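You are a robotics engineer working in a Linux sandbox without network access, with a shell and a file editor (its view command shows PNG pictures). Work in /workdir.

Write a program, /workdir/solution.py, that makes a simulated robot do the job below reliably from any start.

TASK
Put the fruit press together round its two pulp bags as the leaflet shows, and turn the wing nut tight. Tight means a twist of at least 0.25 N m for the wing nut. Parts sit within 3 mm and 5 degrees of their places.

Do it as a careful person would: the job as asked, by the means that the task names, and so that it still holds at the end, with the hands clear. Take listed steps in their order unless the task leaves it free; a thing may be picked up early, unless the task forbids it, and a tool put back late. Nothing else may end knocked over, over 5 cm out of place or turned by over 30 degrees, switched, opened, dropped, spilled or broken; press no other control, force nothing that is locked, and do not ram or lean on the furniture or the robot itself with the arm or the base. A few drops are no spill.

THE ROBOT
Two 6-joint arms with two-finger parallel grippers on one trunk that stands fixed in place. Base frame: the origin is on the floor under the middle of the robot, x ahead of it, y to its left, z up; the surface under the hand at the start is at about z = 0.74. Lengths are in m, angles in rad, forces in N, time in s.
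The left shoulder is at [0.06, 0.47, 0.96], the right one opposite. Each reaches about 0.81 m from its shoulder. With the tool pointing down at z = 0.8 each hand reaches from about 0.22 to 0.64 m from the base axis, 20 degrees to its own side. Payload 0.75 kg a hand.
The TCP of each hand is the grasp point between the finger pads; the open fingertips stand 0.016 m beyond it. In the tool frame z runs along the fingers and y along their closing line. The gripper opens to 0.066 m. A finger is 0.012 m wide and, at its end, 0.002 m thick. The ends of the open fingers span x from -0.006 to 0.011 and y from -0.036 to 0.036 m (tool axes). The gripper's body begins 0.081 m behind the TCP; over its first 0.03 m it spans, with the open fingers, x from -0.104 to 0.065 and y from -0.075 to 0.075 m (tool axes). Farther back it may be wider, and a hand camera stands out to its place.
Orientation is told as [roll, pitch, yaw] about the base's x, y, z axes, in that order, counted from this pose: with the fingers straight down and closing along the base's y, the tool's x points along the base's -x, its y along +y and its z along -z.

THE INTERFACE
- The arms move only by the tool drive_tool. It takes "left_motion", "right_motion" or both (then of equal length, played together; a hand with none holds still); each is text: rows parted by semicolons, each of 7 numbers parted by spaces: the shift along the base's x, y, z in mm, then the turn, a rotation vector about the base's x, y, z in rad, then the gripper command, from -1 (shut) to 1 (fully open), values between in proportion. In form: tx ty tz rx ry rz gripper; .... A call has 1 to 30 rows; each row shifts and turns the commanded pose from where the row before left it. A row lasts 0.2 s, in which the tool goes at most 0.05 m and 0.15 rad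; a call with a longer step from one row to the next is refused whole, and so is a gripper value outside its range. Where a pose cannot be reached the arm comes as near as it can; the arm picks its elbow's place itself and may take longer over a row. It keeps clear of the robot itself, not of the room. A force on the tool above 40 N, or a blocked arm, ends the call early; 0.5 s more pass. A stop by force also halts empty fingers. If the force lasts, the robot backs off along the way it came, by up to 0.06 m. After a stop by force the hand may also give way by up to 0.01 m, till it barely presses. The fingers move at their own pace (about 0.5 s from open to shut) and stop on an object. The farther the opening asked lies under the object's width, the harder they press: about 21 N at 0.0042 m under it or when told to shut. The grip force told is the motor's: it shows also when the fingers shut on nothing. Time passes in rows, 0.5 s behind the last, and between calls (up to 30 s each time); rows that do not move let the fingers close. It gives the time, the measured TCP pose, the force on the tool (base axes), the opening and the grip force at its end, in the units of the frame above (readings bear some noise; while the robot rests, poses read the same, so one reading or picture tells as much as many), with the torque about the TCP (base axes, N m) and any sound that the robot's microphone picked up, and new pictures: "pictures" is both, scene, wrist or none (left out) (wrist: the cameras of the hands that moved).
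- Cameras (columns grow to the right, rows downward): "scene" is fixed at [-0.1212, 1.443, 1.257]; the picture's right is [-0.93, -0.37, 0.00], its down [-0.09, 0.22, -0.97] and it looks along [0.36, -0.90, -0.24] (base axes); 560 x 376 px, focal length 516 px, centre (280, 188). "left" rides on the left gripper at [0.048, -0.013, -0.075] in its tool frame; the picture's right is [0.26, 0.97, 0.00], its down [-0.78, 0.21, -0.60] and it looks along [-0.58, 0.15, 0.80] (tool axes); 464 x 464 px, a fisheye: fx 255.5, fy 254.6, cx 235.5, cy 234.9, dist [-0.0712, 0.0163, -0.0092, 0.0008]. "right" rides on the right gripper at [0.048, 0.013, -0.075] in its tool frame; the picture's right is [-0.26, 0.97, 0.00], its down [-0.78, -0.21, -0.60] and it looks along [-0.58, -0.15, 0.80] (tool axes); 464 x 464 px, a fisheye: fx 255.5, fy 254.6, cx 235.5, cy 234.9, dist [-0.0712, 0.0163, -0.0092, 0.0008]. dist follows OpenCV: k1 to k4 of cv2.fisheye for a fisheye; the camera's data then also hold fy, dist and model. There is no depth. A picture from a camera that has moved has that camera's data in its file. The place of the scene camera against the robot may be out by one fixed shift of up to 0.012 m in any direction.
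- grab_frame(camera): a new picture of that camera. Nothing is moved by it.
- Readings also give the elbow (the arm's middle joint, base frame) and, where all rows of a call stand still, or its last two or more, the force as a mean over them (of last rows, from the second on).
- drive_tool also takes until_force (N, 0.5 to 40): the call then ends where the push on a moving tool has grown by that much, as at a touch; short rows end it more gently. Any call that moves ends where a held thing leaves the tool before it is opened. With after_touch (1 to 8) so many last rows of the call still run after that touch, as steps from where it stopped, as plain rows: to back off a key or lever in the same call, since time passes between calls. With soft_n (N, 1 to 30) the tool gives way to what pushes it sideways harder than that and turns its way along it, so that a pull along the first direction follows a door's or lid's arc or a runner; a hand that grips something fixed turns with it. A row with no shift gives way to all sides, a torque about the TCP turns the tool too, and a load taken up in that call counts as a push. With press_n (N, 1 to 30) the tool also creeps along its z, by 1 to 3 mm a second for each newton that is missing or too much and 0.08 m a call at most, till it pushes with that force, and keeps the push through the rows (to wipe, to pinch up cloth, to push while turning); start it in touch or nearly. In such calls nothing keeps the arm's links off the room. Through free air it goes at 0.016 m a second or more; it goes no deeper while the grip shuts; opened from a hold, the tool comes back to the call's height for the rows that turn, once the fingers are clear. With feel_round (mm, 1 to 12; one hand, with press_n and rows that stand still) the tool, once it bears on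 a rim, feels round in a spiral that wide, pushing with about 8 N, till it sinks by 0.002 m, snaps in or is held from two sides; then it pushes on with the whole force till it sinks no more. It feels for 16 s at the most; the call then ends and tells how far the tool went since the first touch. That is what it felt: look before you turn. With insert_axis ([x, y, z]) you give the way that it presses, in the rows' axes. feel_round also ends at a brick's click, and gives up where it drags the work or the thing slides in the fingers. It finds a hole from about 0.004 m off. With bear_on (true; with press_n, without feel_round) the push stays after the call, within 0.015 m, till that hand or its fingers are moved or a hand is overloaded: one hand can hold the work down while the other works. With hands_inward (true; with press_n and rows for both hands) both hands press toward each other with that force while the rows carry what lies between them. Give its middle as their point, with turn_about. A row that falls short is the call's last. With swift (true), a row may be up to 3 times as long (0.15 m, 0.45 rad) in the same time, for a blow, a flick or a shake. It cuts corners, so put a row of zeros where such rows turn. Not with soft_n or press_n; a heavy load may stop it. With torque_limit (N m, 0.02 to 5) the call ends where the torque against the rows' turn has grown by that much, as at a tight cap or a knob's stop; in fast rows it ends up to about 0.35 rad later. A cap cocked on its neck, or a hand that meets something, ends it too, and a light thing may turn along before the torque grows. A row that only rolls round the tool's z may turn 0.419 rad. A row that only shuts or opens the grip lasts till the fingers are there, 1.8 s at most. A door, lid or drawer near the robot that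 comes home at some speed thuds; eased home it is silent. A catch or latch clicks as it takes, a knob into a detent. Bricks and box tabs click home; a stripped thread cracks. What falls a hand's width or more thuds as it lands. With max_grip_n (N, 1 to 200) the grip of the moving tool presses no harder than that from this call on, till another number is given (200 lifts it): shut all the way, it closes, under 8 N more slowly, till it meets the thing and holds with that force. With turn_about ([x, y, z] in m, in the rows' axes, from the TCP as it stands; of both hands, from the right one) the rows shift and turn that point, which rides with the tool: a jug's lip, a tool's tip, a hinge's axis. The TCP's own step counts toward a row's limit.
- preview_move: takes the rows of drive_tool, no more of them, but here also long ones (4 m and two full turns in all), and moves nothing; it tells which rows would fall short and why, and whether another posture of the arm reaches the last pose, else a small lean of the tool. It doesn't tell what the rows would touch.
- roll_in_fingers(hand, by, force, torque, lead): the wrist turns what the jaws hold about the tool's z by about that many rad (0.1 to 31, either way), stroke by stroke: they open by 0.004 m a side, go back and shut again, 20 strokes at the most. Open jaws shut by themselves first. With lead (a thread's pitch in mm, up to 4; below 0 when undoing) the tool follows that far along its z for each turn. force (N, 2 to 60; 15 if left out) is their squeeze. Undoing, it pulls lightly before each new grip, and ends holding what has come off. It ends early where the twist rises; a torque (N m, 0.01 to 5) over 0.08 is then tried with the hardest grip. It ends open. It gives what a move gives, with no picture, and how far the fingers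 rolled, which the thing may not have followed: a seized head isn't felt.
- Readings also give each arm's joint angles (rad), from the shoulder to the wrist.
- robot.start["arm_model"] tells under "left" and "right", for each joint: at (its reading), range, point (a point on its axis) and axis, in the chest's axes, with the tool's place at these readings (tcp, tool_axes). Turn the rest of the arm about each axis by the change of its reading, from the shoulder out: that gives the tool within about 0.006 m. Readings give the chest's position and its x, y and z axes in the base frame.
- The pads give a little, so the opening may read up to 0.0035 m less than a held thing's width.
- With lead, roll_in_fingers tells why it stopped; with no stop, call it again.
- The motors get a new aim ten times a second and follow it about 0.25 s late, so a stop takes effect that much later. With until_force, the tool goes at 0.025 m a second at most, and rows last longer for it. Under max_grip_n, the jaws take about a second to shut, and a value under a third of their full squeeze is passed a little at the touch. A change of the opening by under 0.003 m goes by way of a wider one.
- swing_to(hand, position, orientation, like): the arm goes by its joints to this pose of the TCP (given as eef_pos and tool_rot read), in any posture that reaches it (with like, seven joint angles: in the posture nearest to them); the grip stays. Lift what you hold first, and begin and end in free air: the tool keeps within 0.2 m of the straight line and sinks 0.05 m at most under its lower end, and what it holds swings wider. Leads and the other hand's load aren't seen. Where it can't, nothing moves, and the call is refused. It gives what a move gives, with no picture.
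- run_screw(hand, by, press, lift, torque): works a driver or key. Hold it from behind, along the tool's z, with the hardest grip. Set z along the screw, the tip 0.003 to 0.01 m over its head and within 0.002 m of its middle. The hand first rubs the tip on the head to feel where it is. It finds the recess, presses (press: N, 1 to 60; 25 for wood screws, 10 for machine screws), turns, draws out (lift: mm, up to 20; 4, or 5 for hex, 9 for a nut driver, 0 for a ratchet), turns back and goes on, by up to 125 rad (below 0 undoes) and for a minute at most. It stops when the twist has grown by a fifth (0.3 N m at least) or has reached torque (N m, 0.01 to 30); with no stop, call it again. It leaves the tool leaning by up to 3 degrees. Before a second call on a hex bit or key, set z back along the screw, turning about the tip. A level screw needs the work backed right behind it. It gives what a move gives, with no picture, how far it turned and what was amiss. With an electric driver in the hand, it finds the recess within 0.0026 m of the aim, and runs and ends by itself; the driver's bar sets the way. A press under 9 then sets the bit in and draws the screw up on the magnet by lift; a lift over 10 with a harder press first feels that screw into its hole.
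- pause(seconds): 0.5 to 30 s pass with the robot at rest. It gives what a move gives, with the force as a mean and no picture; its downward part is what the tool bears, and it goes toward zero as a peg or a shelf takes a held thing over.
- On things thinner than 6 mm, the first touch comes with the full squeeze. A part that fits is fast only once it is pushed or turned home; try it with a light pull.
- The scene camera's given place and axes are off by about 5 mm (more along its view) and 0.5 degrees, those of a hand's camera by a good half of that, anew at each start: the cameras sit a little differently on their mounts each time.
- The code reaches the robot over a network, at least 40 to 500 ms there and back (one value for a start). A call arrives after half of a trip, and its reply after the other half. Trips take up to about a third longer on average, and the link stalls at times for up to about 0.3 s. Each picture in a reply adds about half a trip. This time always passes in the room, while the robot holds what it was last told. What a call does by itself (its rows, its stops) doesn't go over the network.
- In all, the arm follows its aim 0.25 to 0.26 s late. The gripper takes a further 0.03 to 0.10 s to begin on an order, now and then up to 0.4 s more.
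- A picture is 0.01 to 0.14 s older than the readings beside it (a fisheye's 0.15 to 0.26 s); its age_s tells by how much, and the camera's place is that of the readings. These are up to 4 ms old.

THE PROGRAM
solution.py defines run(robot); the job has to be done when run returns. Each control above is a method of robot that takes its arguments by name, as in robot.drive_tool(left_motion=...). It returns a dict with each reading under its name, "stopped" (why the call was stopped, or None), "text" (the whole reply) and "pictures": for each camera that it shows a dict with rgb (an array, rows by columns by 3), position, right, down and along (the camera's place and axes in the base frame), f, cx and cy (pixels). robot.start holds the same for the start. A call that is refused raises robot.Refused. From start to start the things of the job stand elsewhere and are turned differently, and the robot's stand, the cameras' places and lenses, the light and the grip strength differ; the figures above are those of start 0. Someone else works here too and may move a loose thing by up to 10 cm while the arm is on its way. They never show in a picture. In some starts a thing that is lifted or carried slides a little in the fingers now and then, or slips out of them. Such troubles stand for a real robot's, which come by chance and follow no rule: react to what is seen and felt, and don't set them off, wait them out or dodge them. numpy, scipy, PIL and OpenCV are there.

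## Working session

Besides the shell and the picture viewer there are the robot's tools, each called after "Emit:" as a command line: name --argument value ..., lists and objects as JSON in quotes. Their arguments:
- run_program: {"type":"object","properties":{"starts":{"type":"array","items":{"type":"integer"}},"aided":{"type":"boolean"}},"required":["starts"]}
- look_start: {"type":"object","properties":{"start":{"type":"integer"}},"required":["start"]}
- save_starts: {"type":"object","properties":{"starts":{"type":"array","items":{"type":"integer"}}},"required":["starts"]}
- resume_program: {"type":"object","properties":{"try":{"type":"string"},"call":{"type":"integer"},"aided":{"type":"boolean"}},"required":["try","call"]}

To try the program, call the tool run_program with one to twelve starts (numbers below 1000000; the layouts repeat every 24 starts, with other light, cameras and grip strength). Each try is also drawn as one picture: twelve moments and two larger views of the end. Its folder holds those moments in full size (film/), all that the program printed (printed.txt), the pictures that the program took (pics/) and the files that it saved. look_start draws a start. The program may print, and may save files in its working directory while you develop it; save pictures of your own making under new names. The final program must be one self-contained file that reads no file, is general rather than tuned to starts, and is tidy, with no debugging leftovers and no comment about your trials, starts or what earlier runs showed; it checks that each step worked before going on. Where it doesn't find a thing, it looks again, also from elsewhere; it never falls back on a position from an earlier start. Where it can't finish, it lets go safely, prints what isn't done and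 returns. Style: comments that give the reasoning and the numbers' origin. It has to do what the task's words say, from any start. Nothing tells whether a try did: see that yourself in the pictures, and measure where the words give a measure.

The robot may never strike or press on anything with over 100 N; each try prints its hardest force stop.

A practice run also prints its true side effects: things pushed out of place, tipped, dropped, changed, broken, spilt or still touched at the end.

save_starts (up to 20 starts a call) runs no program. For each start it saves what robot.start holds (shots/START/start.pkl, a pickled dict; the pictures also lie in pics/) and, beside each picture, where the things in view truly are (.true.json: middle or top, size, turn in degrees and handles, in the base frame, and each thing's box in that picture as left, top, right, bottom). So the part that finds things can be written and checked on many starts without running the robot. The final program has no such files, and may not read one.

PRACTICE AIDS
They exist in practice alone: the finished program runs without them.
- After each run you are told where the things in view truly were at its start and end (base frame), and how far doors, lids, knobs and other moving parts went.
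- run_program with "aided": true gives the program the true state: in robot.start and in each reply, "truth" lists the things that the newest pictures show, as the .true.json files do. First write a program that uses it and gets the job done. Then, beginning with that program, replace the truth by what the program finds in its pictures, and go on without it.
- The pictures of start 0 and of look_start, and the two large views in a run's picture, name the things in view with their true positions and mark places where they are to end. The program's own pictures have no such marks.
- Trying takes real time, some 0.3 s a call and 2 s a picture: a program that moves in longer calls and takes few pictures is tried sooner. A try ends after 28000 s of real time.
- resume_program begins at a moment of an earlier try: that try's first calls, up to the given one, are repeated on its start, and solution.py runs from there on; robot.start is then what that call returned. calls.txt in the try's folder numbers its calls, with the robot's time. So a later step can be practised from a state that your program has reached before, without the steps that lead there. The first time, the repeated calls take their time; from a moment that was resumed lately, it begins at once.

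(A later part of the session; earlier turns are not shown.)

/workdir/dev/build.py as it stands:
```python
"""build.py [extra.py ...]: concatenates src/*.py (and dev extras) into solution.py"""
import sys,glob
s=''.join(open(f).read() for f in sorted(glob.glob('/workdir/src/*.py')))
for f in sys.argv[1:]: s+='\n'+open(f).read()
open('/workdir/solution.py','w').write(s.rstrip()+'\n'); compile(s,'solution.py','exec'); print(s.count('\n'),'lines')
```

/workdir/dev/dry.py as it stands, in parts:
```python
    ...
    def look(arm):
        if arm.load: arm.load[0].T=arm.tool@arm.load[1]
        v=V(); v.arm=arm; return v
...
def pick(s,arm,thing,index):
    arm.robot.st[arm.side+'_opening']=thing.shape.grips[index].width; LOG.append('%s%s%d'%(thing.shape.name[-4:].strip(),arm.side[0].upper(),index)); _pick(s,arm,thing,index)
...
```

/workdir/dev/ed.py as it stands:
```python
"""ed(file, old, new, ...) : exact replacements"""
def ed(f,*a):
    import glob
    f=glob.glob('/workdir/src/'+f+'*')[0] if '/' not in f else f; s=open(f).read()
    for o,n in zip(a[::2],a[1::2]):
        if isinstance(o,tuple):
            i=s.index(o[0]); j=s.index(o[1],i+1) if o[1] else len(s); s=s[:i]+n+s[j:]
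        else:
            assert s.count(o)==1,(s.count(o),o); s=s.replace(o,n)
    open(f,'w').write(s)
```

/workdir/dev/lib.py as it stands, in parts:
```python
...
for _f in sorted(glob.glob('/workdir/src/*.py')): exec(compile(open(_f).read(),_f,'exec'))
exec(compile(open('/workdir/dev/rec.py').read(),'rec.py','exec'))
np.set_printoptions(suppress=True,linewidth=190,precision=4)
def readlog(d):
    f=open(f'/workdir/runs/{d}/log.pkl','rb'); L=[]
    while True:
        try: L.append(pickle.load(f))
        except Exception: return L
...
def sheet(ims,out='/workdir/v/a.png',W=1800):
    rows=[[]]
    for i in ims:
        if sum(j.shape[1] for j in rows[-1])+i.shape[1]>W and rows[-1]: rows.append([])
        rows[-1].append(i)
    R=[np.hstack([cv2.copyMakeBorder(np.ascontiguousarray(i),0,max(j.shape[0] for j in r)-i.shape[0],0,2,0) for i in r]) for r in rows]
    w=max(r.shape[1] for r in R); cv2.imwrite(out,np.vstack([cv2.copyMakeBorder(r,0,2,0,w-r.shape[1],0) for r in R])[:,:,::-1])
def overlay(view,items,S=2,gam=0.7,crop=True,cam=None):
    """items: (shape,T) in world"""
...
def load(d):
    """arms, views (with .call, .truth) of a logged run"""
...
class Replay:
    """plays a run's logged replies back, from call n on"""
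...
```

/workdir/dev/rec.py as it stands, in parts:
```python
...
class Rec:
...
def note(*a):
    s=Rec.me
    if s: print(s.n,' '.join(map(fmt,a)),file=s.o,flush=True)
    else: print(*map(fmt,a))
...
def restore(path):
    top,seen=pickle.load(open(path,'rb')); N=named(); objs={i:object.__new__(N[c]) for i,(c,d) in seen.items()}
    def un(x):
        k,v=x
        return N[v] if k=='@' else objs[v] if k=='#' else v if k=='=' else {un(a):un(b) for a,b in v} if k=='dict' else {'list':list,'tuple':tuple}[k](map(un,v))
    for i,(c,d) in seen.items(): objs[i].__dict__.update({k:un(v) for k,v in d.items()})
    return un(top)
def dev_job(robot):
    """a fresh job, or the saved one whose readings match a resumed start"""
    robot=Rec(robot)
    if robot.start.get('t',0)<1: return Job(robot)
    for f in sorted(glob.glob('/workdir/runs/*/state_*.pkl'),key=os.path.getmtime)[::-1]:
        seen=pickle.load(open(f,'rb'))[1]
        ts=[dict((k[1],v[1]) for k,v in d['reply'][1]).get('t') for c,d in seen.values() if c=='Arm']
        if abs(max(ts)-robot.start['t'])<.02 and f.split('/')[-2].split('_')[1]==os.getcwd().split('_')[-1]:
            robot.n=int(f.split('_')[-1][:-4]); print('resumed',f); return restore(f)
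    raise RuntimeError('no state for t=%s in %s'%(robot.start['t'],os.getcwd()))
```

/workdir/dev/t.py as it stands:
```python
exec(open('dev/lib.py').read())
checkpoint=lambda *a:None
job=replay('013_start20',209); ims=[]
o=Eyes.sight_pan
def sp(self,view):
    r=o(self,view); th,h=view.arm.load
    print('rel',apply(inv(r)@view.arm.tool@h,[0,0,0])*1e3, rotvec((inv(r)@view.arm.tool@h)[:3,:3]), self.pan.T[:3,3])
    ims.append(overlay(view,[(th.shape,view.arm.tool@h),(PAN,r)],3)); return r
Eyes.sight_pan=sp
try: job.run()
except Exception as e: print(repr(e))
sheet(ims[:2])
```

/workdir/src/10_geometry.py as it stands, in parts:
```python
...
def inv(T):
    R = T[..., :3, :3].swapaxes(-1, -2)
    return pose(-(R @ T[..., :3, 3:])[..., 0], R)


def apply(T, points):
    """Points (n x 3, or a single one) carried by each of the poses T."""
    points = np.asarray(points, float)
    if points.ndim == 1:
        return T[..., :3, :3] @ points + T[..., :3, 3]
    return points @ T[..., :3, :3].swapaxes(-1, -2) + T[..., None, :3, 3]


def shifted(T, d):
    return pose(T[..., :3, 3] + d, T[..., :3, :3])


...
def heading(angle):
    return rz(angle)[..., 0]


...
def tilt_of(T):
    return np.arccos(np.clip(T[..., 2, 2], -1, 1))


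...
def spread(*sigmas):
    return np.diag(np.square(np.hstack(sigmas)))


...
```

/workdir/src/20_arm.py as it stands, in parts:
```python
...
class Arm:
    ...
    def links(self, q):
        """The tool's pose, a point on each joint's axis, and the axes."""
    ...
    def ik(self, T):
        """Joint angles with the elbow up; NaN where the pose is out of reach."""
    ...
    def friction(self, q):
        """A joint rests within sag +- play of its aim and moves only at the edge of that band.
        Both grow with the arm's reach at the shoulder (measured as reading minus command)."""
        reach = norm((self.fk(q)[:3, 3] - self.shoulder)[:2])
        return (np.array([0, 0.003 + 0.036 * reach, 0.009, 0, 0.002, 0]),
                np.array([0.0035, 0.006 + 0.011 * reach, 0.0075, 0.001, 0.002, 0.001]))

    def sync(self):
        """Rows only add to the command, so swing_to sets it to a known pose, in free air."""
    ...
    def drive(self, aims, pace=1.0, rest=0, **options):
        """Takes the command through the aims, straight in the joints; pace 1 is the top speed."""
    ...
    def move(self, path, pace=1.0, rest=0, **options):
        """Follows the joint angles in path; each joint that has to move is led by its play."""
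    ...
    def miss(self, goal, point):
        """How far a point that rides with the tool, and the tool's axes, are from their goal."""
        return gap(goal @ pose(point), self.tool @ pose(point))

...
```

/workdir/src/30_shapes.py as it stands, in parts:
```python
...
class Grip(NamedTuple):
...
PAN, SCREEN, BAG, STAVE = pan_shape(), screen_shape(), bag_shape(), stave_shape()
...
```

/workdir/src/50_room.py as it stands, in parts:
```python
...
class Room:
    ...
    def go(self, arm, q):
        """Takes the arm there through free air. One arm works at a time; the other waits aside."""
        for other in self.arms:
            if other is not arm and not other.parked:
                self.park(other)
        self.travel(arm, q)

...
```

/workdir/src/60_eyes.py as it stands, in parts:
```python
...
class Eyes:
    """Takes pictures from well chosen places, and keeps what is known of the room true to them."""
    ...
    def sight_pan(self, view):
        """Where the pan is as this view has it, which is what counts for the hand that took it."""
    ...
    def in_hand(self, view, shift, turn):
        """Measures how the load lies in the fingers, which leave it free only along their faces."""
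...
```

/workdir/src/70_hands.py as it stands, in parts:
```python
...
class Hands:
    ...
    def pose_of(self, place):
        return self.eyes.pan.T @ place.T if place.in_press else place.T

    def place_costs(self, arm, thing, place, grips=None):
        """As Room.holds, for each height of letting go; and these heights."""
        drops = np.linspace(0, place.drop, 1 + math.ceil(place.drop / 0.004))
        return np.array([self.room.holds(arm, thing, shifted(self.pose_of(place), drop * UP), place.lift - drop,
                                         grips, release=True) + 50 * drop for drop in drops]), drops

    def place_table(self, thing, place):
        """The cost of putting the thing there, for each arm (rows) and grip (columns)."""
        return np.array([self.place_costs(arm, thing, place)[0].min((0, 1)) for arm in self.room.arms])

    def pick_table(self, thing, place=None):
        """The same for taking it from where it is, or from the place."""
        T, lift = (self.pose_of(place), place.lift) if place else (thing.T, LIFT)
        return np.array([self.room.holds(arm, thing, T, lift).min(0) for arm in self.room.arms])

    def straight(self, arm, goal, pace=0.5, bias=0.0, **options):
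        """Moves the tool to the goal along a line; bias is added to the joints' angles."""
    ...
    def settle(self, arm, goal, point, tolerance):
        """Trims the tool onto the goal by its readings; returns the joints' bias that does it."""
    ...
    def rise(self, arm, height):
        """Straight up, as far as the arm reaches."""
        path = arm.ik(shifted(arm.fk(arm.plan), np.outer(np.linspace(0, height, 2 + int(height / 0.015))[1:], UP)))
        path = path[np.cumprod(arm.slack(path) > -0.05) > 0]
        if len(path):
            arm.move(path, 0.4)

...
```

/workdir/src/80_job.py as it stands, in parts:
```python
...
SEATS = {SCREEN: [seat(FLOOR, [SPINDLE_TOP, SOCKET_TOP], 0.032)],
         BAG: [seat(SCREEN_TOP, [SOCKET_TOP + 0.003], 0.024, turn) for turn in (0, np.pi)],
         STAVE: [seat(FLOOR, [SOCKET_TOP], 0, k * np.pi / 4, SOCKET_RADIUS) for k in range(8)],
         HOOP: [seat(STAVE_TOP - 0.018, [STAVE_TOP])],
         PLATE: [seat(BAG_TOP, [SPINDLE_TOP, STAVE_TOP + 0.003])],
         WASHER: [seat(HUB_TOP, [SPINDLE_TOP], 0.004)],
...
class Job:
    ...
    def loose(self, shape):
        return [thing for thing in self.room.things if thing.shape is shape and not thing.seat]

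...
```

View /workdir/v/a.png

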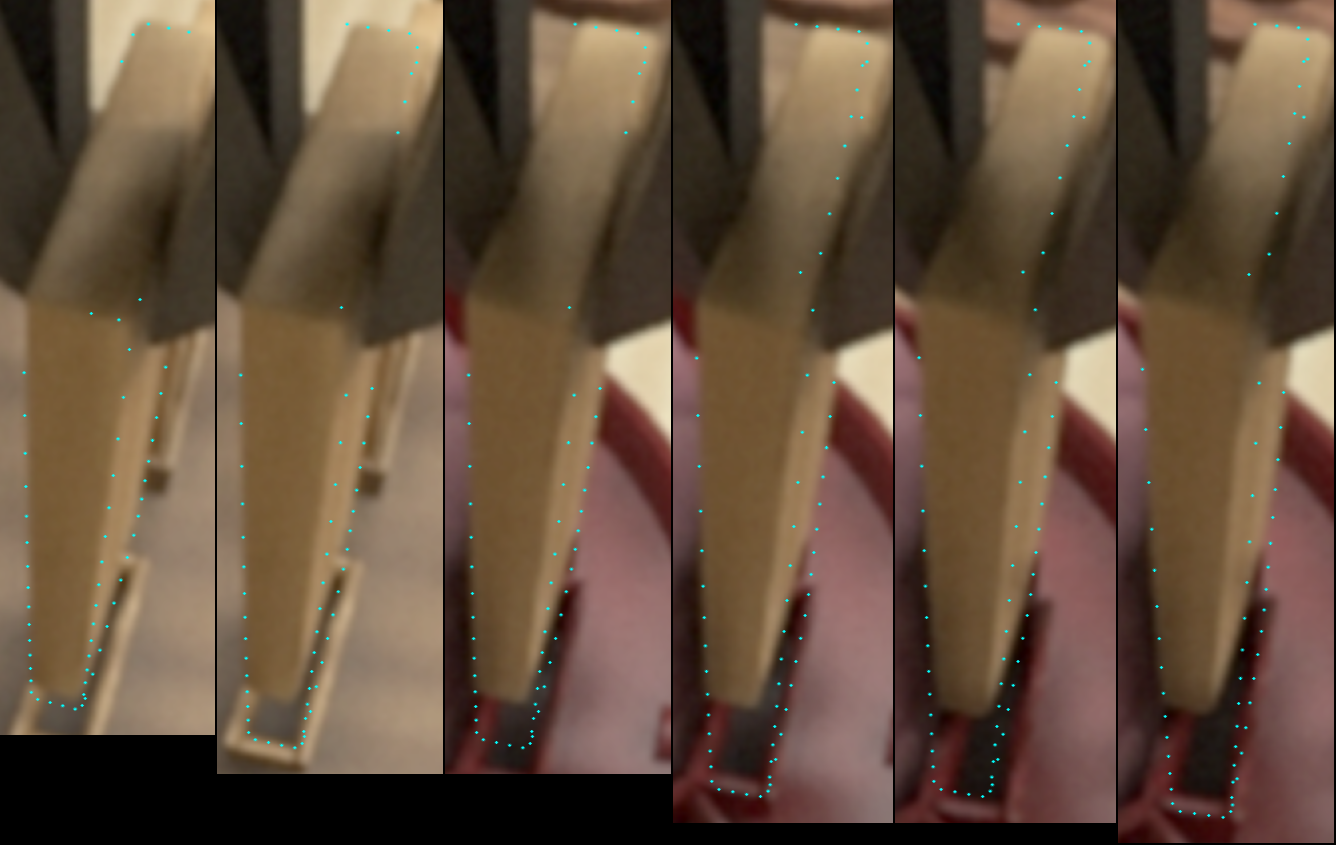

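```bash
cd /workdir; sed -i 's/try: job.run()/try: job.fit_next(SCREEN)/' dev/t.py; python dev/t.py | grep -v miss
```

```text
209 next drain screen [1.2] [1.2] 0
213 pick drain screen right 9 0.849 0.849 113 [0.036 -0.247 0.047] 0.00708
219 down [-1.9 -0.1 -1.4 5.9 2.5 3.0]
220 down [-2.0 -0.2 -2.0 6.7 4.9 3.9]
221 shut 0.0222 0.022 [-2.1 -0.3 -2.0 4.2 4.9 2.1]
224 held 0.927 76 [-0.3 0.4 -0.7 -0.6 -13.2 -0.3]
224 put drain screen right True 0.727 0.012
227 held 0.846 75 [0.1 -0.1 -0.3 1.8 -30.4 -1.2]
227 pan 0.893 358 [0.9 -0.4 -0.9 0.1 -0.5 -1.9]
rel [  0.9364   1.8865 215.781 ] [-0.0237 -0.0112 -1.2981] [ 0.349  -0.0408  0.7393]
231 down 0.151 [-1.0 -2.9 -8.2 -15.7 9.7 6.5] (1.7 0.2 7.8)
233 held 0.876 75 [-0.0 0.0 0.0 0.1 3.4 -0.1]
233 pan 0.845 357 [0.312 0.283 0.186 -0.324 0.663 0.814]
rel [  0.8146  -1.4647 208.4407] [-0.0023  0.0016 -1.3089] [ 0.3491 -0.0407  0.7394]
236 down 0.151 [-0.4 0.9 -4.5 -6.7 7.7 1.7] (-0.2 -1.1 8.6)
238 held 0.849 75 [-0.011 -0.007 0.005 -0.514 0.204 0.339]
238 pan 0.863 359 [-0.019 -0.526 -0.441 -0.169 0.430 -0.271]
rel [ -1.6928   0.4418 212.0927] [-0.0009  0.0103 -1.3072] [ 0.3491 -0.0408  0.7393]
244 down 0.151 [-0.5 0.2 -5.3 -9.4 8.0 -3.1] (-2.9 -5.3 7.8)
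246 held 0.877 75 [0.0 -0.0 -0.0 1.5 0.9 -1.0]
246 pan 0.874 355 [0.003 -0.297 -0.441 -0.192 0.993 0.205]
rel [ -0.0093  -0.1541 209.1082] [-0.0018  0.0005 -1.3038] [ 0.3491 -0.0408  0.7393]
250 down 0.151 [-0.7 -0.1 -5.5 -9.9 4.5 0.5] (0 -2.5 9.3)
Trouble('the drain screen does not go into its place')
```

View /workdir/v/a.png

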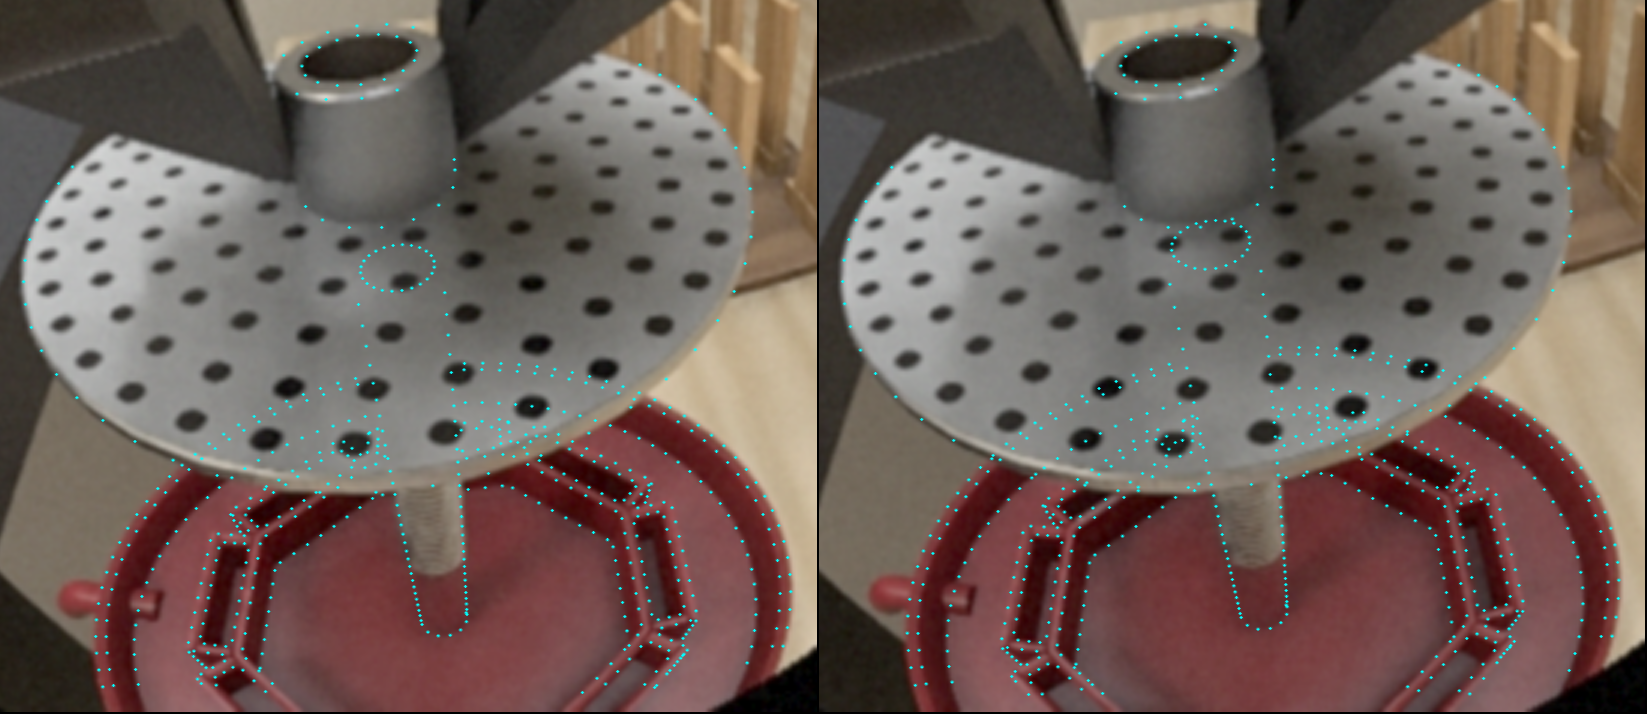

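```bash
cd /workdir; cat > dev/t.py <<'E'
exec(open('dev/lib.py').read())
arms,V=load('013_start20')
ims=[cv2.resize(v.image[::-1,::-1][100:420,70:390],None,fx=1.85,fy=1.85,interpolation=cv2.INTER_CUBIC) for v in V if v.call in (227,233,246,206,208,198,88)]
print([v.call for v in V if v.call>85])
sheet(ims)
E
python dev/t.py; ls runs/013_start20 runs/013_start20/film
```

```text
[88, 98, 100, 104, 114, 116, 119, 129, 131, 135, 145, 147, 150, 160, 162, 165, 175, 177, 181, 191, 193, 197, 207, 209, 213, 224, 227, 233, 238, 246]
runs/013_start20:
calls.txt
film
film.png
log.pkl
notes.txt
pics
printed.txt
solution.py
state_209.pkl
state_84.pkl

runs/013_start20/film:
00_0s.png
01_24s.png
02_44s.png
03_75s.png
04_98s.png
05_118s.png
06_177s.png
07_217s.png
08_280s.png
09_350s.png
10_411s.png
11_488s.png
```

View /workdir/v/a.png

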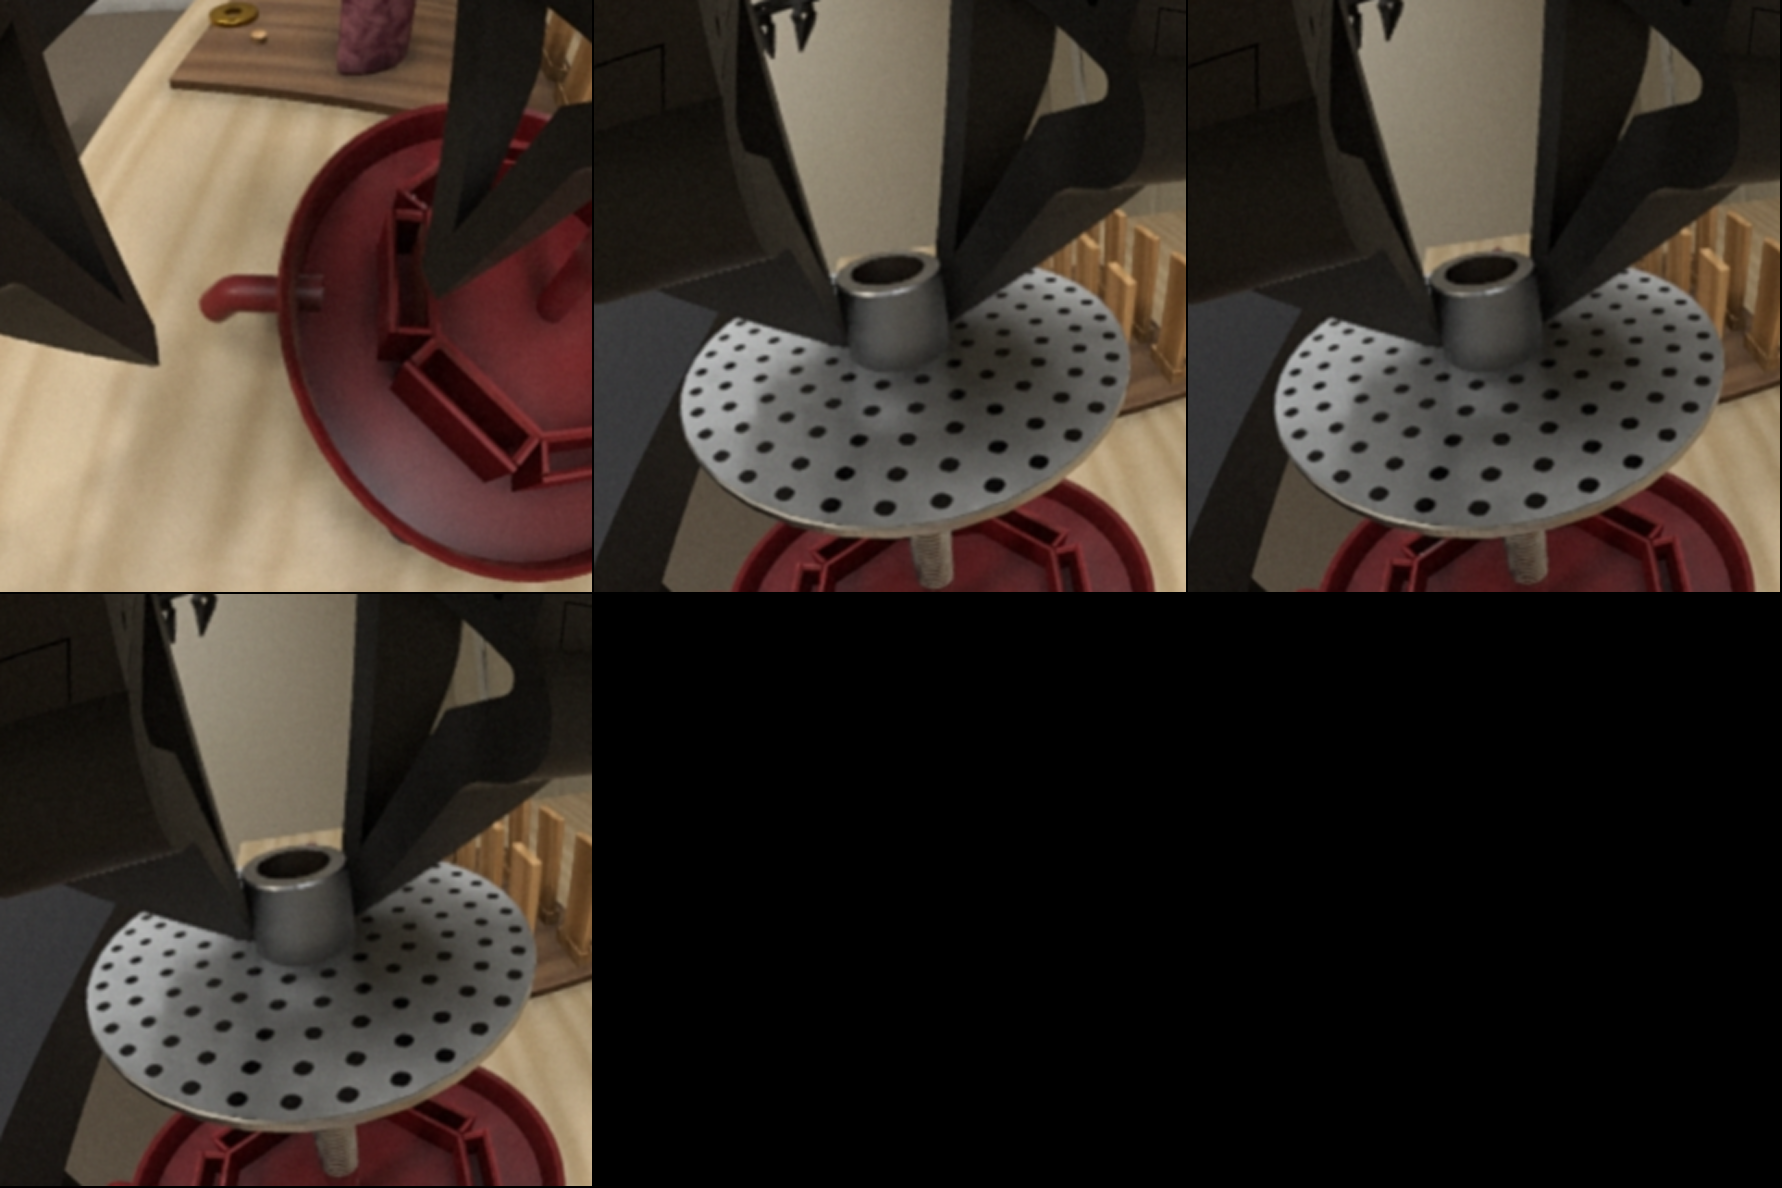

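```bash
cd /workdir; cat > dev/x4.py <<'E'
def run(robot):
    job=dev_job(robot); H,E,R=job.hands,job.eyes,job.room
    try:
        thing=job.loose(SCREEN)[0]; place=SEATS[SCREEN][0]
        costs=H.pick_table(thing)+H.place_table(thing,place); a,i=np.unravel_index(costs.argmin(),costs.shape); arm=R.arms[a]
        H.pick(arm,thing,i)
        costs,drops=H.place_costs(arm,thing,place,[Grip(inv(arm.load[1]),arm.opening+.002,0,0)])
        att=np.unravel_index(costs.argmin(),costs.shape)[1]; goal=H.pose_of(place)@SCREEN.alike[att]; c=place.catches[0]
        at=lambda h,d=(0,0): shifted(goal,np.r_[d,h])@inv(arm.load[1])
        def rel(tag):
            v=E.look(arm); E.in_hand(v,.001,.03); pan=E.sight_pan(v); X=inv(pan)@arm.tool@arm.load[1]
            note(tag,pan[:3,:3]@X[:3,3]*1e3,tilt_of(X)*1e3); return pan
        R.go(arm,arm.ik(at(c+.015)))
        pan=rel('hover'); goal=pan@place.T@SCREEN.alike[att]; point=apply(inv(at(0)),goal[:3,3])
        for k,(m,r,ang) in enumerate([(m,r,ang) for r,ang in((0,0),(.003,0),(.003,1.57),(.003,3.14),(.003,4.7)) for m in 'BA']):
            d=r*heading(ang)[:2]
            H.straight(arm,at(c+.005,d),.3); bias=H.settle(arm,at(c+.005,d),point,.0007)
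            if m=='A':
                t0=arm.reply['t']
                try: arm.drive([],rest=1,press_n=4,feel_round=5,insert_axis=[0,0,-1])
                except Trouble as e: note(e)
                note('A',arm.reply['t']-t0,arm.reply['text'][:260].replace('\n',' '))
                note('RES',m,r,ang,arm.miss(at(c),point)*1e3,arm.reply[arm.side+'_force'])
                rel('in')
                arm.aim=arm.read-arm.friction(arm.read)[0]; arm.plan=arm.q
                H.rise(arm,at(c+.02)[2,3]-arm.tool[2,3]); arm.move([],rest=2); arm.sync()
            else:
                H.straight(arm,at(c-.005,d),.25,bias); note('touch',arm.miss(at(c),point)*1e3,arm.reply[arm.side+'_force'])
                tool,cs,ax=arm.links(arm.q); J=np.hstack([np.cross(ax,apply(tool,point)-cs),ax]).T
                F=spread(0.002,0.003,0.003,0.008,0.008,0.008); G=F@J.T@np.linalg.inv(J@F@J.T+spread(.0003,.0003,.0005,.01,.01,.004))
                q0=arm.plan
                for rad in(.002,.0035,.005,.0065):
                    arm.move([q0+G[:,:3]@(rad*heading(t)) for t in np.arange(9)*np.pi/4]+[q0],rest=1)
                    ms=arm.miss(at(c),point); note('circle',rad,ms*1e3,arm.reply[arm.side+'_force'])
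                    if ms[2]>.003: break
                note('RES',m,r,ang,rad,ms*1e3)
                if ms[2]>.003: H.straight(arm,at(c-.025),.25,bias)
                rel('in')
                H.straight(arm,at(c+.02),.3,bias)
    except Exception as e:
        note(traceback.format_exc()); print('FAILED',Rec.me.n,repr(e))
E
python dev/build.py dev/rec.py dev/x4.py
```

```text
1897 lines
```

Emit:
resume_program --try "013_start20" --call 209

```text
start 20: the program crashed; ended at 436 s after 0 calls; force stops 0; side effects: none; picture: runs/014_start20/film.png
truly, at the start (base frame, m): press pan middle [0.49, -0.036, 0.84], turned -86.0 degrees; drain screen middle [0.348, -0.28, 0.761], turned -137.0 degrees; pulp bag middle [0.434, 0.34, 0.79], turned -92.0 degrees; pulp bag middle [0.429, 0.196, 0.79], turned -92.0 degrees; stave middle [0.588, 0.37, 0.805], turned -92.0 degrees; stave middle [0.585, 0.298, 0.805], turned -92.0 degrees; stave middle [0.582, 0.226, 0.805], turned -92.0 degrees; stave middle [0.58, 0.154, 0.805], turned -92.0 degrees; stave middle [0.523, 0.373, 0.805], turned -92.0 degrees; stave middle [0.52, 0.301, 0.805], turned -92.0 degrees; stave middle [0.517, 0.229, 0.805], turned -92.0 degrees; stave middle [0.515, 0.157, 0.805], turned -92.0 degrees; basket hoop middle [0.608, -0.39, 0.77], turned -162.0 degrees; pressing plate middle [0.376, -0.464, 0.775], turned -113.0 degrees; thrust washer middle [0.309, 0.228, 0.753], turned -33.0 degrees; wing nut middle [0.33, 0.399, 0.768], turned 36.0 degrees
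truly, at the end (base frame, m): press pan middle [0.329, -0.039, 0.84], turned -95.0 degrees; drain screen middle [0.348, -0.28, 0.761], turned -137.0 degrees; pulp bag middle [0.434, 0.34, 0.79], turned -92.0 degrees; pulp bag middle [0.429, 0.196, 0.79], turned -92.0 degrees; stave middle [0.588, 0.37, 0.805], turned -92.0 degrees; stave middle [0.585, 0.298, 0.805], turned -92.0 degrees; stave middle [0.582, 0.226, 0.805], turned -92.0 degrees; stave middle [0.58, 0.154, 0.805], turned -92.0 degrees; stave middle [0.523, 0.373, 0.805], turned -92.0 degrees; stave middle [0.52, 0.301, 0.805], turned -92.0 degrees; stave middle [0.517, 0.229, 0.805], turned -92.0 degrees; stave middle [0.515, 0.157, 0.805], turned -92.0 degrees; basket hoop middle [0.608, -0.39, 0.77], turned -162.0 degrees; pressing plate middle [0.376, -0.464, 0.775], turned -113.0 degrees; thrust washer middle [0.309, 0.228, 0.753], turned -33.0 degrees; wing nut middle [0.33, 0.399, 0.768], turned 36.0 degrees
Traceback (most recent call last):
  File "solution.py", line 1858, in run
    job=dev_job(robot); H,E,R=job.hands,job.eyes,job.room
  File "solution.py", line 1855, in dev_job
    raise RuntimeError('no state for t=%s in %s'%(robot.start['t'],os.getcwd()))
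RuntimeError: no state for t=436.4 in /workdir/runs/014_start20
```

```bash
cd /workdir; python - <<'E'
exec(open('dev/ed.py').read())
ed('/workdir/dev/rec.py',("    for f in sorted(glob.glob('/workdir/runs/*/state_*.pkl')",None),'''    for f in sorted(glob.glob('/workdir/runs/*_%s/state_*.pkl'%os.getcwd().split('_')[-1]),key=os.path.getmtime)[::-1]:
        seen=pickle.load(open(f,'rb'))[1]
        rs=[dict((k[1],v[1]) for k,v in d['reply'][1]) for c,d in seen.values() if c=='Arm']; r=max(rs,key=lambda r:r['t'])
        same=all(np.abs(np.array([v[1] for v in r[k]])-robot.start[k]).max()<.002 for k in('left_eef_pos','right_eef_pos'))
        if -1<robot.start['t']-r['t']<40 and same:
            robot.n=int(f.split('_')[-1][:-4]); note('resumed',f); return restore(f)
    raise RuntimeError('no state for t=%s in %s'%(robot.start['t'],os.getcwd()))
''')
E
python dev/build.py dev/rec.py dev/x4.py; tail -3 runs/013_start20/calls.txt | cut -c1-200; sed -n 207,212p runs/013_start20/calls.txt | cut -c1-200
```

```text
1898 lines
249 485.5 s drive_tool
250 486.7 s drive_tool
251 488.1 s drive_tool
207 431.6 s grab_frame
208 436.3 s drive_tool
209 436.4 s grab_frame
210 439.5 s drive_tool
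211 446.1 s drive_tool
212 447.1 s drive_tool
```

Emit:
resume_program --try "013_start20" --call 209

```text
start 20: the program ran to its end; ended at 656 s after 107 calls; force stops 0; side effects: pr screen is still touched; picture: runs/015_start20/film.png
truly, at the start (base frame, m): press pan middle [0.49, -0.036, 0.84], turned -86.0 degrees; drain screen middle [0.348, -0.28, 0.761], turned -137.0 degrees; pulp bag middle [0.434, 0.34, 0.79], turned -92.0 degrees; pulp bag middle [0.429, 0.196, 0.79], turned -92.0 degrees; stave middle [0.588, 0.37, 0.805], turned -92.0 degrees; stave middle [0.585, 0.298, 0.805], turned -92.0 degrees; stave middle [0.582, 0.226, 0.805], turned -92.0 degrees; stave middle [0.58, 0.154, 0.805], turned -92.0 degrees; stave middle [0.523, 0.373, 0.805], turned -92.0 degrees; stave middle [0.52, 0.301, 0.805], turned -92.0 degrees; stave middle [0.517, 0.229, 0.805], turned -92.0 degrees; stave middle [0.515, 0.157, 0.805], turned -92.0 degrees; basket hoop middle [0.608, -0.39, 0.77], turned -162.0 degrees; pressing plate middle [0.376, -0.464, 0.775], turned -113.0 degrees; thrust washer middle [0.309, 0.228, 0.753], turned -33.0 degrees; wing nut middle [0.33, 0.399, 0.768], turned 36.0 degrees
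truly, at the end (base frame, m): press pan middle [0.329, -0.039, 0.84], turned -95.0 degrees; drain screen middle [0.342, -0.045, 0.96], turned -120.0 degrees; pulp bag middle [0.434, 0.34, 0.79], turned -92.0 degrees; pulp bag middle [0.429, 0.196, 0.79], turned -92.0 degrees; stave middle [0.588, 0.37, 0.805], turned -92.0 degrees; stave middle [0.585, 0.298, 0.805], turned -92.0 degrees; stave middle [0.582, 0.226, 0.805], turned -92.0 degrees; stave middle [0.58, 0.154, 0.805], turned -92.0 degrees; stave middle [0.523, 0.373, 0.805], turned -92.0 degrees; stave middle [0.52, 0.301, 0.805], turned -92.0 degrees; stave middle [0.517, 0.229, 0.805], turned -92.0 degrees; stave middle [0.515, 0.157, 0.805], turned -92.0 degrees; basket hoop middle [0.608, -0.39, 0.77], turned -162.0 degrees; pressing plate middle [0.376, -0.464, 0.775], turned -113.0 degrees; thrust washer middle [0.309, 0.228, 0.753], turned -33.0 degrees; wing nut middle [0.33, 0.399, 0.768], turned 36.0 degrees
```

```bash
cd /workdir; grep -v "^[0-9]* \(pan\|miss\|held\) " runs/015_start20/notes.txt | cut -c1-330
```

```text
209 resumed /workdir/runs/013_start20/state_209.pkl
213 pick drain screen right 9 0.899 0.849 113 [0.156 -0.130 0.552] 0.00558
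219 down [-0.6 0.2 -0.6 3.2 3.5 2.0]
220 down [-0.6 0.2 -1.3 4.0 5.9 -0.0]
221 shut 0.0222 0.022 [-0.9 0.2 -1.2 4.0 5.9 -0.0]
227 hover [0.5 -2.3 215.3] 16.9
230 touch [-1.2 0.8 5.3 -2.9 3.4 -1.8] (0.8 0.1 2.8)
231 circle 0.002 [-1.2 0.9 5.7 0.2 3.5 1.5] (2.8 1.5 0.4)
231 RES B 0 0 0.002 [-1.2 0.9 5.7 0.2 3.5 1.5]
233 in [1.7 -0.5 171.6] 3.2
239 A 14.8 t: 490.8 left_eef_pos: [0.2086, 0.7197, 1.1002] left_tool_rot: [-0.052, 0.012, 1.091] left_force: [1.3, 0.7, -0.1] left_mean force: [0.25, 0.64, 0.07] left_wrist_torque: [0.0, 0.01, -0.03] left_opening: 0.0658 left_finger_force: 0.1 left_joint angles: [-1.07, 
239 RES A 0 0 [-0.9 3.4 48.9 -11.2 20.4 -4.8] (0.8 4.0 2.7)
240 in [1.4 -2.4 149.8] 16.6
248 touch [-2.9 -0.8 -2.5 -15.5 -1.4 9.6] (6.4 3.8 11.6)
249 circle 0.002 [-4.1 -0.4 -2.8 -11.0 7.6 4.6] (6.8 4.3 6.3)
250 circle 0.0035 [-1.0 0.8 1.8 -0.4 2.5 1.7] (0.2 -0.2 -0.5)
251 circle 0.005 [-1.4 0.5 -0.3 -0.3 -0.1 -3.4] (2.6 2.0 2.8)
252 circle 0.0065 [-1.5 0.7 1.4 3.8 5.6 -6.4] (-1.7 -1.9 -0.8)
252 RES B 0.003 0 0.0065 [-1.5 0.7 1.4 3.8 5.6 -6.4]
253 in [1.9 -0.3 198.0] 12.0
257 A 15.4 t: 530.4 left_eef_pos: [0.2084, 0.7196, 1.1005] left_tool_rot: [-0.052, 0.012, 1.091] left_force: [-0.5, -0.1, 0.4] left_mean force: [0.1, 0.23, 0.01] left_wrist_torque: [0.04, -0.01, -0.03] left_opening: 0.0658 left_finger_force: 0.1 left_joint angles: [-1.07
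257 RES A 0.003 0 [-1.5 3.2 55.7 -28.9 15.2 -12.8] (0.6 3.8 2.9)
258 in [1.5 -2.3 143.2] 33.1
267 touch [0.5 -4.8 -2.4 -14.7 -7.2 7.9] (2.7 2.1 7.9)
268 circle 0.002 [0.9 -5.1 -2.5 -18.8 -3.0 8.8] (9.8 7.1 5.2)
269 circle 0.0035 [0.5 -4.9 -2.6 -12.0 -0.6 2.9] (3.4 2.8 3.2)
270 circle 0.005 [1.2 -6.1 -2.6 -16.5 0.2 3.7] (2.5 2.9 3.4)
271 circle 0.0065 [0.9 -4.9 -2.4 -15.1 -0.7 5.6] (5.3 3.1 3.6)
271 RES B 0.003 1.6 0.0065 [0.9 -4.9 -2.4 -15.1 -0.7 5.6]
272 in [-0.2 5.2 202.0] 13.9
275 A 14.4 t: 569.4 left_eef_pos: [0.2083, 0.7196, 1.1005] left_tool_rot: [-0.052, 0.011, 1.091] left_force: [-0.6, 0.2, 0.2] left_mean force: [0.05, 0.16, 0.0] left_wrist_torque: [0.02, -0.01, 0.0] left_opening: 0.0658 left_finger_force: 0.0 left_joint angles: [-1.07, -
275 RES A 0.003 1.6 [-0.9 3.4 47.3 -10.1 10.9 0.5] (2.0 5.5 4.2)
276 in [1.0 -2.6 152.0] 13.9
285 touch [2.0 -1.5 -2.4 -13.8 -2.1 4.0] (5.2 2.4 7.6)
286 circle 0.002 [2.9 -2.5 -2.5 -19.0 0.5 0.9] (8.6 6.2 5.6)
287 circle 0.0035 [4.3 -1.7 -2.4 -18.3 1.3 -3.1] (2.0 2.1 1.4)
288 circle 0.005 [2.8 -2.0 -2.5 -16.3 7.1 -2.1] (3.7 2.6 3.5)
289 circle 0.0065 [2.8 -1.9 -2.5 -16.4 8.4 -1.5] (4.8 3.4 3.4)
289 RES B 0.003 3.1 0.0065 [2.8 -1.9 -2.5 -16.4 8.4 -1.5]
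290 in [-2.2 2.5 201.8] 20.7
296 A 24.4 t: 620.7 left_eef_pos: [0.2083, 0.7196, 1.1005] left_tool_rot: [-0.052, 0.011, 1.091] left_force: [0.1, 0.3, 0.7] left_mean force: [-0.01, 0.06, 0.07] left_wrist_torque: [-0.05, 0.02, -0.02] left_opening: 0.0658 left_finger_force: 0.0 left_joint angles: [-1.07
296 RES A 0.003 3.1 [-0.8 3.5 58.6 -18.6 -29.1 -29.1] (-6.1 0.5 2.0)
297 in [1.3 -2.7 140.6] 34.4
303 touch [-0.6 3.2 4.0 -1.9 3.9 4.3] (0.9 1.1 1.9)
304 circle 0.002 [-0.5 3.3 4.7 -0.2 6.4 1.3] (-1.4 0.2 -2.3)
304 RES B 0.003 4.7 0.002 [-0.5 3.3 4.7 -0.2 6.4 1.3]
306 in [1.5 -0.6 174.8] 8.1
312 A 12.6 t: 651.5 left_eef_pos: [0.2083, 0.7196, 1.1005] left_tool_rot: [-0.052, 0.011, 1.091] left_force: [0.1, 0.2, -0.6] left_mean force: [0.04, 0.05, -0.01] left_wrist_torque: [-0.01, 0.01, -0.02] left_opening: 0.0658 left_finger_force: 0.0 left_joint angles: [-1.0
312 RES A 0.003 4.7 [-0.6 3.0 68.7 -7.8 12.1 3.9] (0.9 1.9 1.1)
313 in [1.0 -2.3 130.0] 12.9
```

```bash
cd /workdir; cat >> dev/lib.py <<'E'
def resumed(d):
    w=open(f'/workdir/runs/{d}/notes.txt').read().split(); Replay(d,int(w[0])); return restore(w[2])
E
cat > dev/t.py <<'E'
exec(open('dev/lib.py').read())
exec(open('dev/x4.py').read())
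checkpoint=lambda *a:None
note=lambda *a:None
dev_job=lambda r:resumed('015_start20'); ims=[]
o=Eyes.sight_pan
def sp(self,view):
    r=o(self,view); th,h=view.arm.load
    if Rec.me.n in(233,240): ims.append(overlay(view,[(th.shape,view.arm.tool@h),(PAN,r)],3.3))
    if Rec.me.n==240: print(view.arm.mount,h,view.focal,view.centre,view.bend); raise EOFError
    return r
Eyes.sight_pan=sp
run(None)
sheet(ims[:2],W=2000)
E
python dev/t.py
```

```text
[[-0.2538 -0.7773 -0.5757  0.0509]
 [ 0.9673 -0.2017 -0.154   0.0145]
 [ 0.0036 -0.5959  0.803  -0.0807]
 [ 0.      0.      0.      1.    ]] [[-0.8339 -0.0009 -0.5519  0.0115]
 [ 0.0005  1.     -0.0024  0.0004]
 [ 0.5519 -0.0022 -0.8339  0.0203]
 [ 0.      0.      0.      1.    ]] [255.5 254.6] [235.5 234.9] [ 0.0008 -0.0092  0.0163 -0.0712  1.    ]
FAILED 240 EOFError()
```

View /workdir/v/a.png

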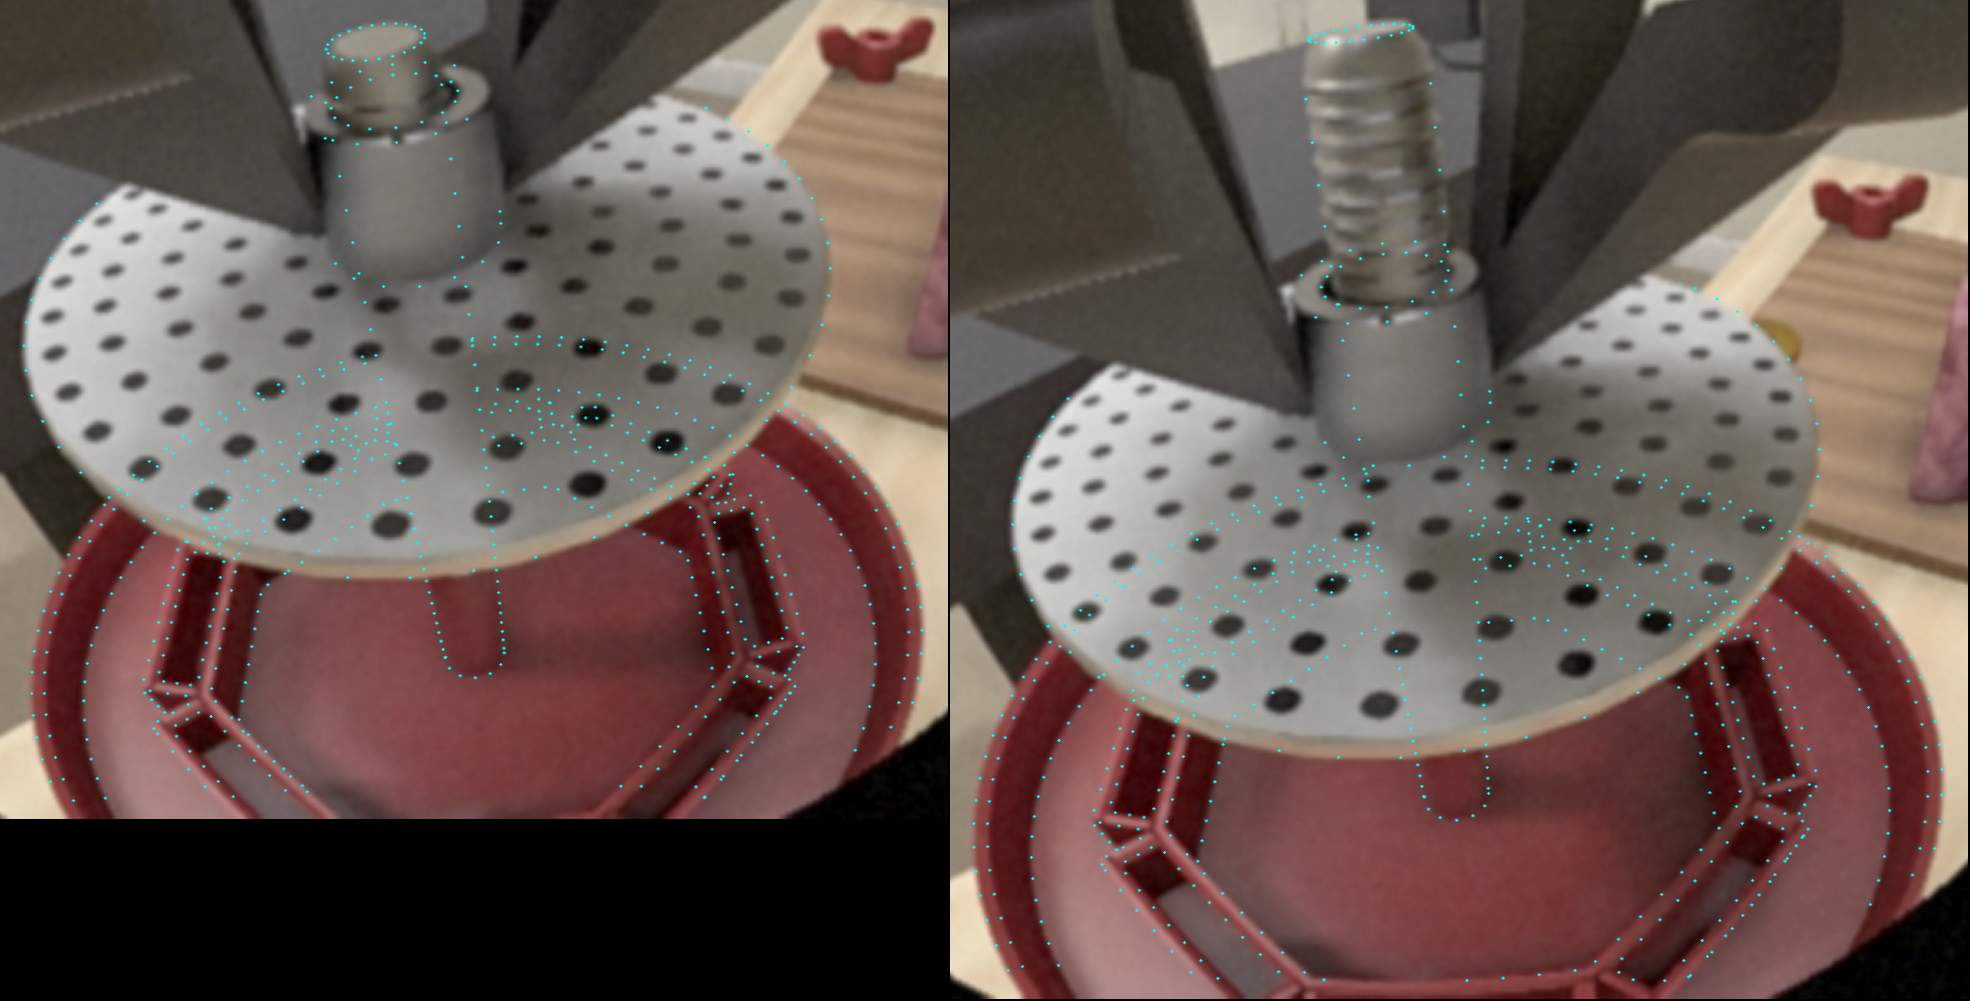

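```bash
cd /workdir; cat > dev/t.py <<'E'
exec(open('dev/lib.py').read())
L=readlog('015_start20')
for i,(n,kw,r) in enumerate(L):
    if 'feel_round' in kw: print(i+209,[l for l in r['text'].split('\n') if not l.startswith(('left','right','chest','t:'))], r['stopped'], [k for k in r if not k.startswith(('left','right'))])
E
python dev/t.py; grep -v "^[0-9]* \(pan\|held\) " runs/015_start20/notes.txt | sed -n 20,36p | cut -c1-100
```

```text
239 ['the right tool went since the first touch: [-0.0009, -0.0048, -0.0515]'] None ['stopped', 'text', 't', 'the right tool went since the first touch', 'chest position', 'chest axes', 'pictures']
257 ['the right tool went since the first touch: [-0.0035, -0.0058, -0.0585]'] None ['stopped', 'text', 't', 'the right tool went since the first touch', 'chest position', 'chest axes', 'pictures']
275 ['the right tool went since the first touch: [0.0007, -0.0068, -0.0494]'] None ['stopped', 'text', 't', 'the right tool went since the first touch', 'chest position', 'chest axes', 'pictures']
296 ['the right tool went since the first touch: [0.005, -0.0038, -0.0606]'] None ['stopped', 'text', 't', 'the right tool went since the first touch', 'chest position', 'chest axes', 'pictures']
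312 [] None ['stopped', 'text', 't', 'chest position', 'chest axes', 'pictures']
239 A 14.8 t: 490.8 left_eef_pos: [0.2086, 0.7197, 1.1002] left_tool_rot: [-0.052, 0.012, 1.091] lef
239 RES A 0 0 [-0.9 3.4 48.9 -11.2 20.4 -4.8] (0.8 4.0 2.7)
240 in [1.4 -2.4 149.8] 16.6
244 miss [-3.1 1.7 1.8 7.2 10.3 -3.3]
245 miss [-0.2 0.1 2.2 2.9 -2.7 3.0]
246 miss [0.8 -0.0 0.6 1.8 -7.0 -0.1]
247 miss [0.2 -0.6 0.5 0.4 -4.7 -0.4]
248 touch [-2.9 -0.8 -2.5 -15.5 -1.4 9.6] (6.4 3.8 11.6)
249 circle 0.002 [-4.1 -0.4 -2.8 -11.0 7.6 4.6] (6.8 4.3 6.3)
250 circle 0.0035 [-1.0 0.8 1.8 -0.4 2.5 1.7] (0.2 -0.2 -0.5)
251 circle 0.005 [-1.4 0.5 -0.3 -0.3 -0.1 -3.4] (2.6 2.0 2.8)
252 circle 0.0065 [-1.5 0.7 1.4 3.8 5.6 -6.4] (-1.7 -1.9 -0.8)
252 RES B 0.003 0 0.0065 [-1.5 0.7 1.4 3.8 5.6 -6.4]
253 in [1.9 -0.3 198.0] 12.0
255 miss [1.0 1.1 1.4 6.2 3.8 4.0]
256 miss [0.2 -0.0 0.7 0.8 9.0 3.0]
257 A 15.4 t: 530.4 left_eef_pos: [0.2084, 0.7196, 1.1005] left_tool_rot: [-0.052, 0.012, 1.091] lef
```

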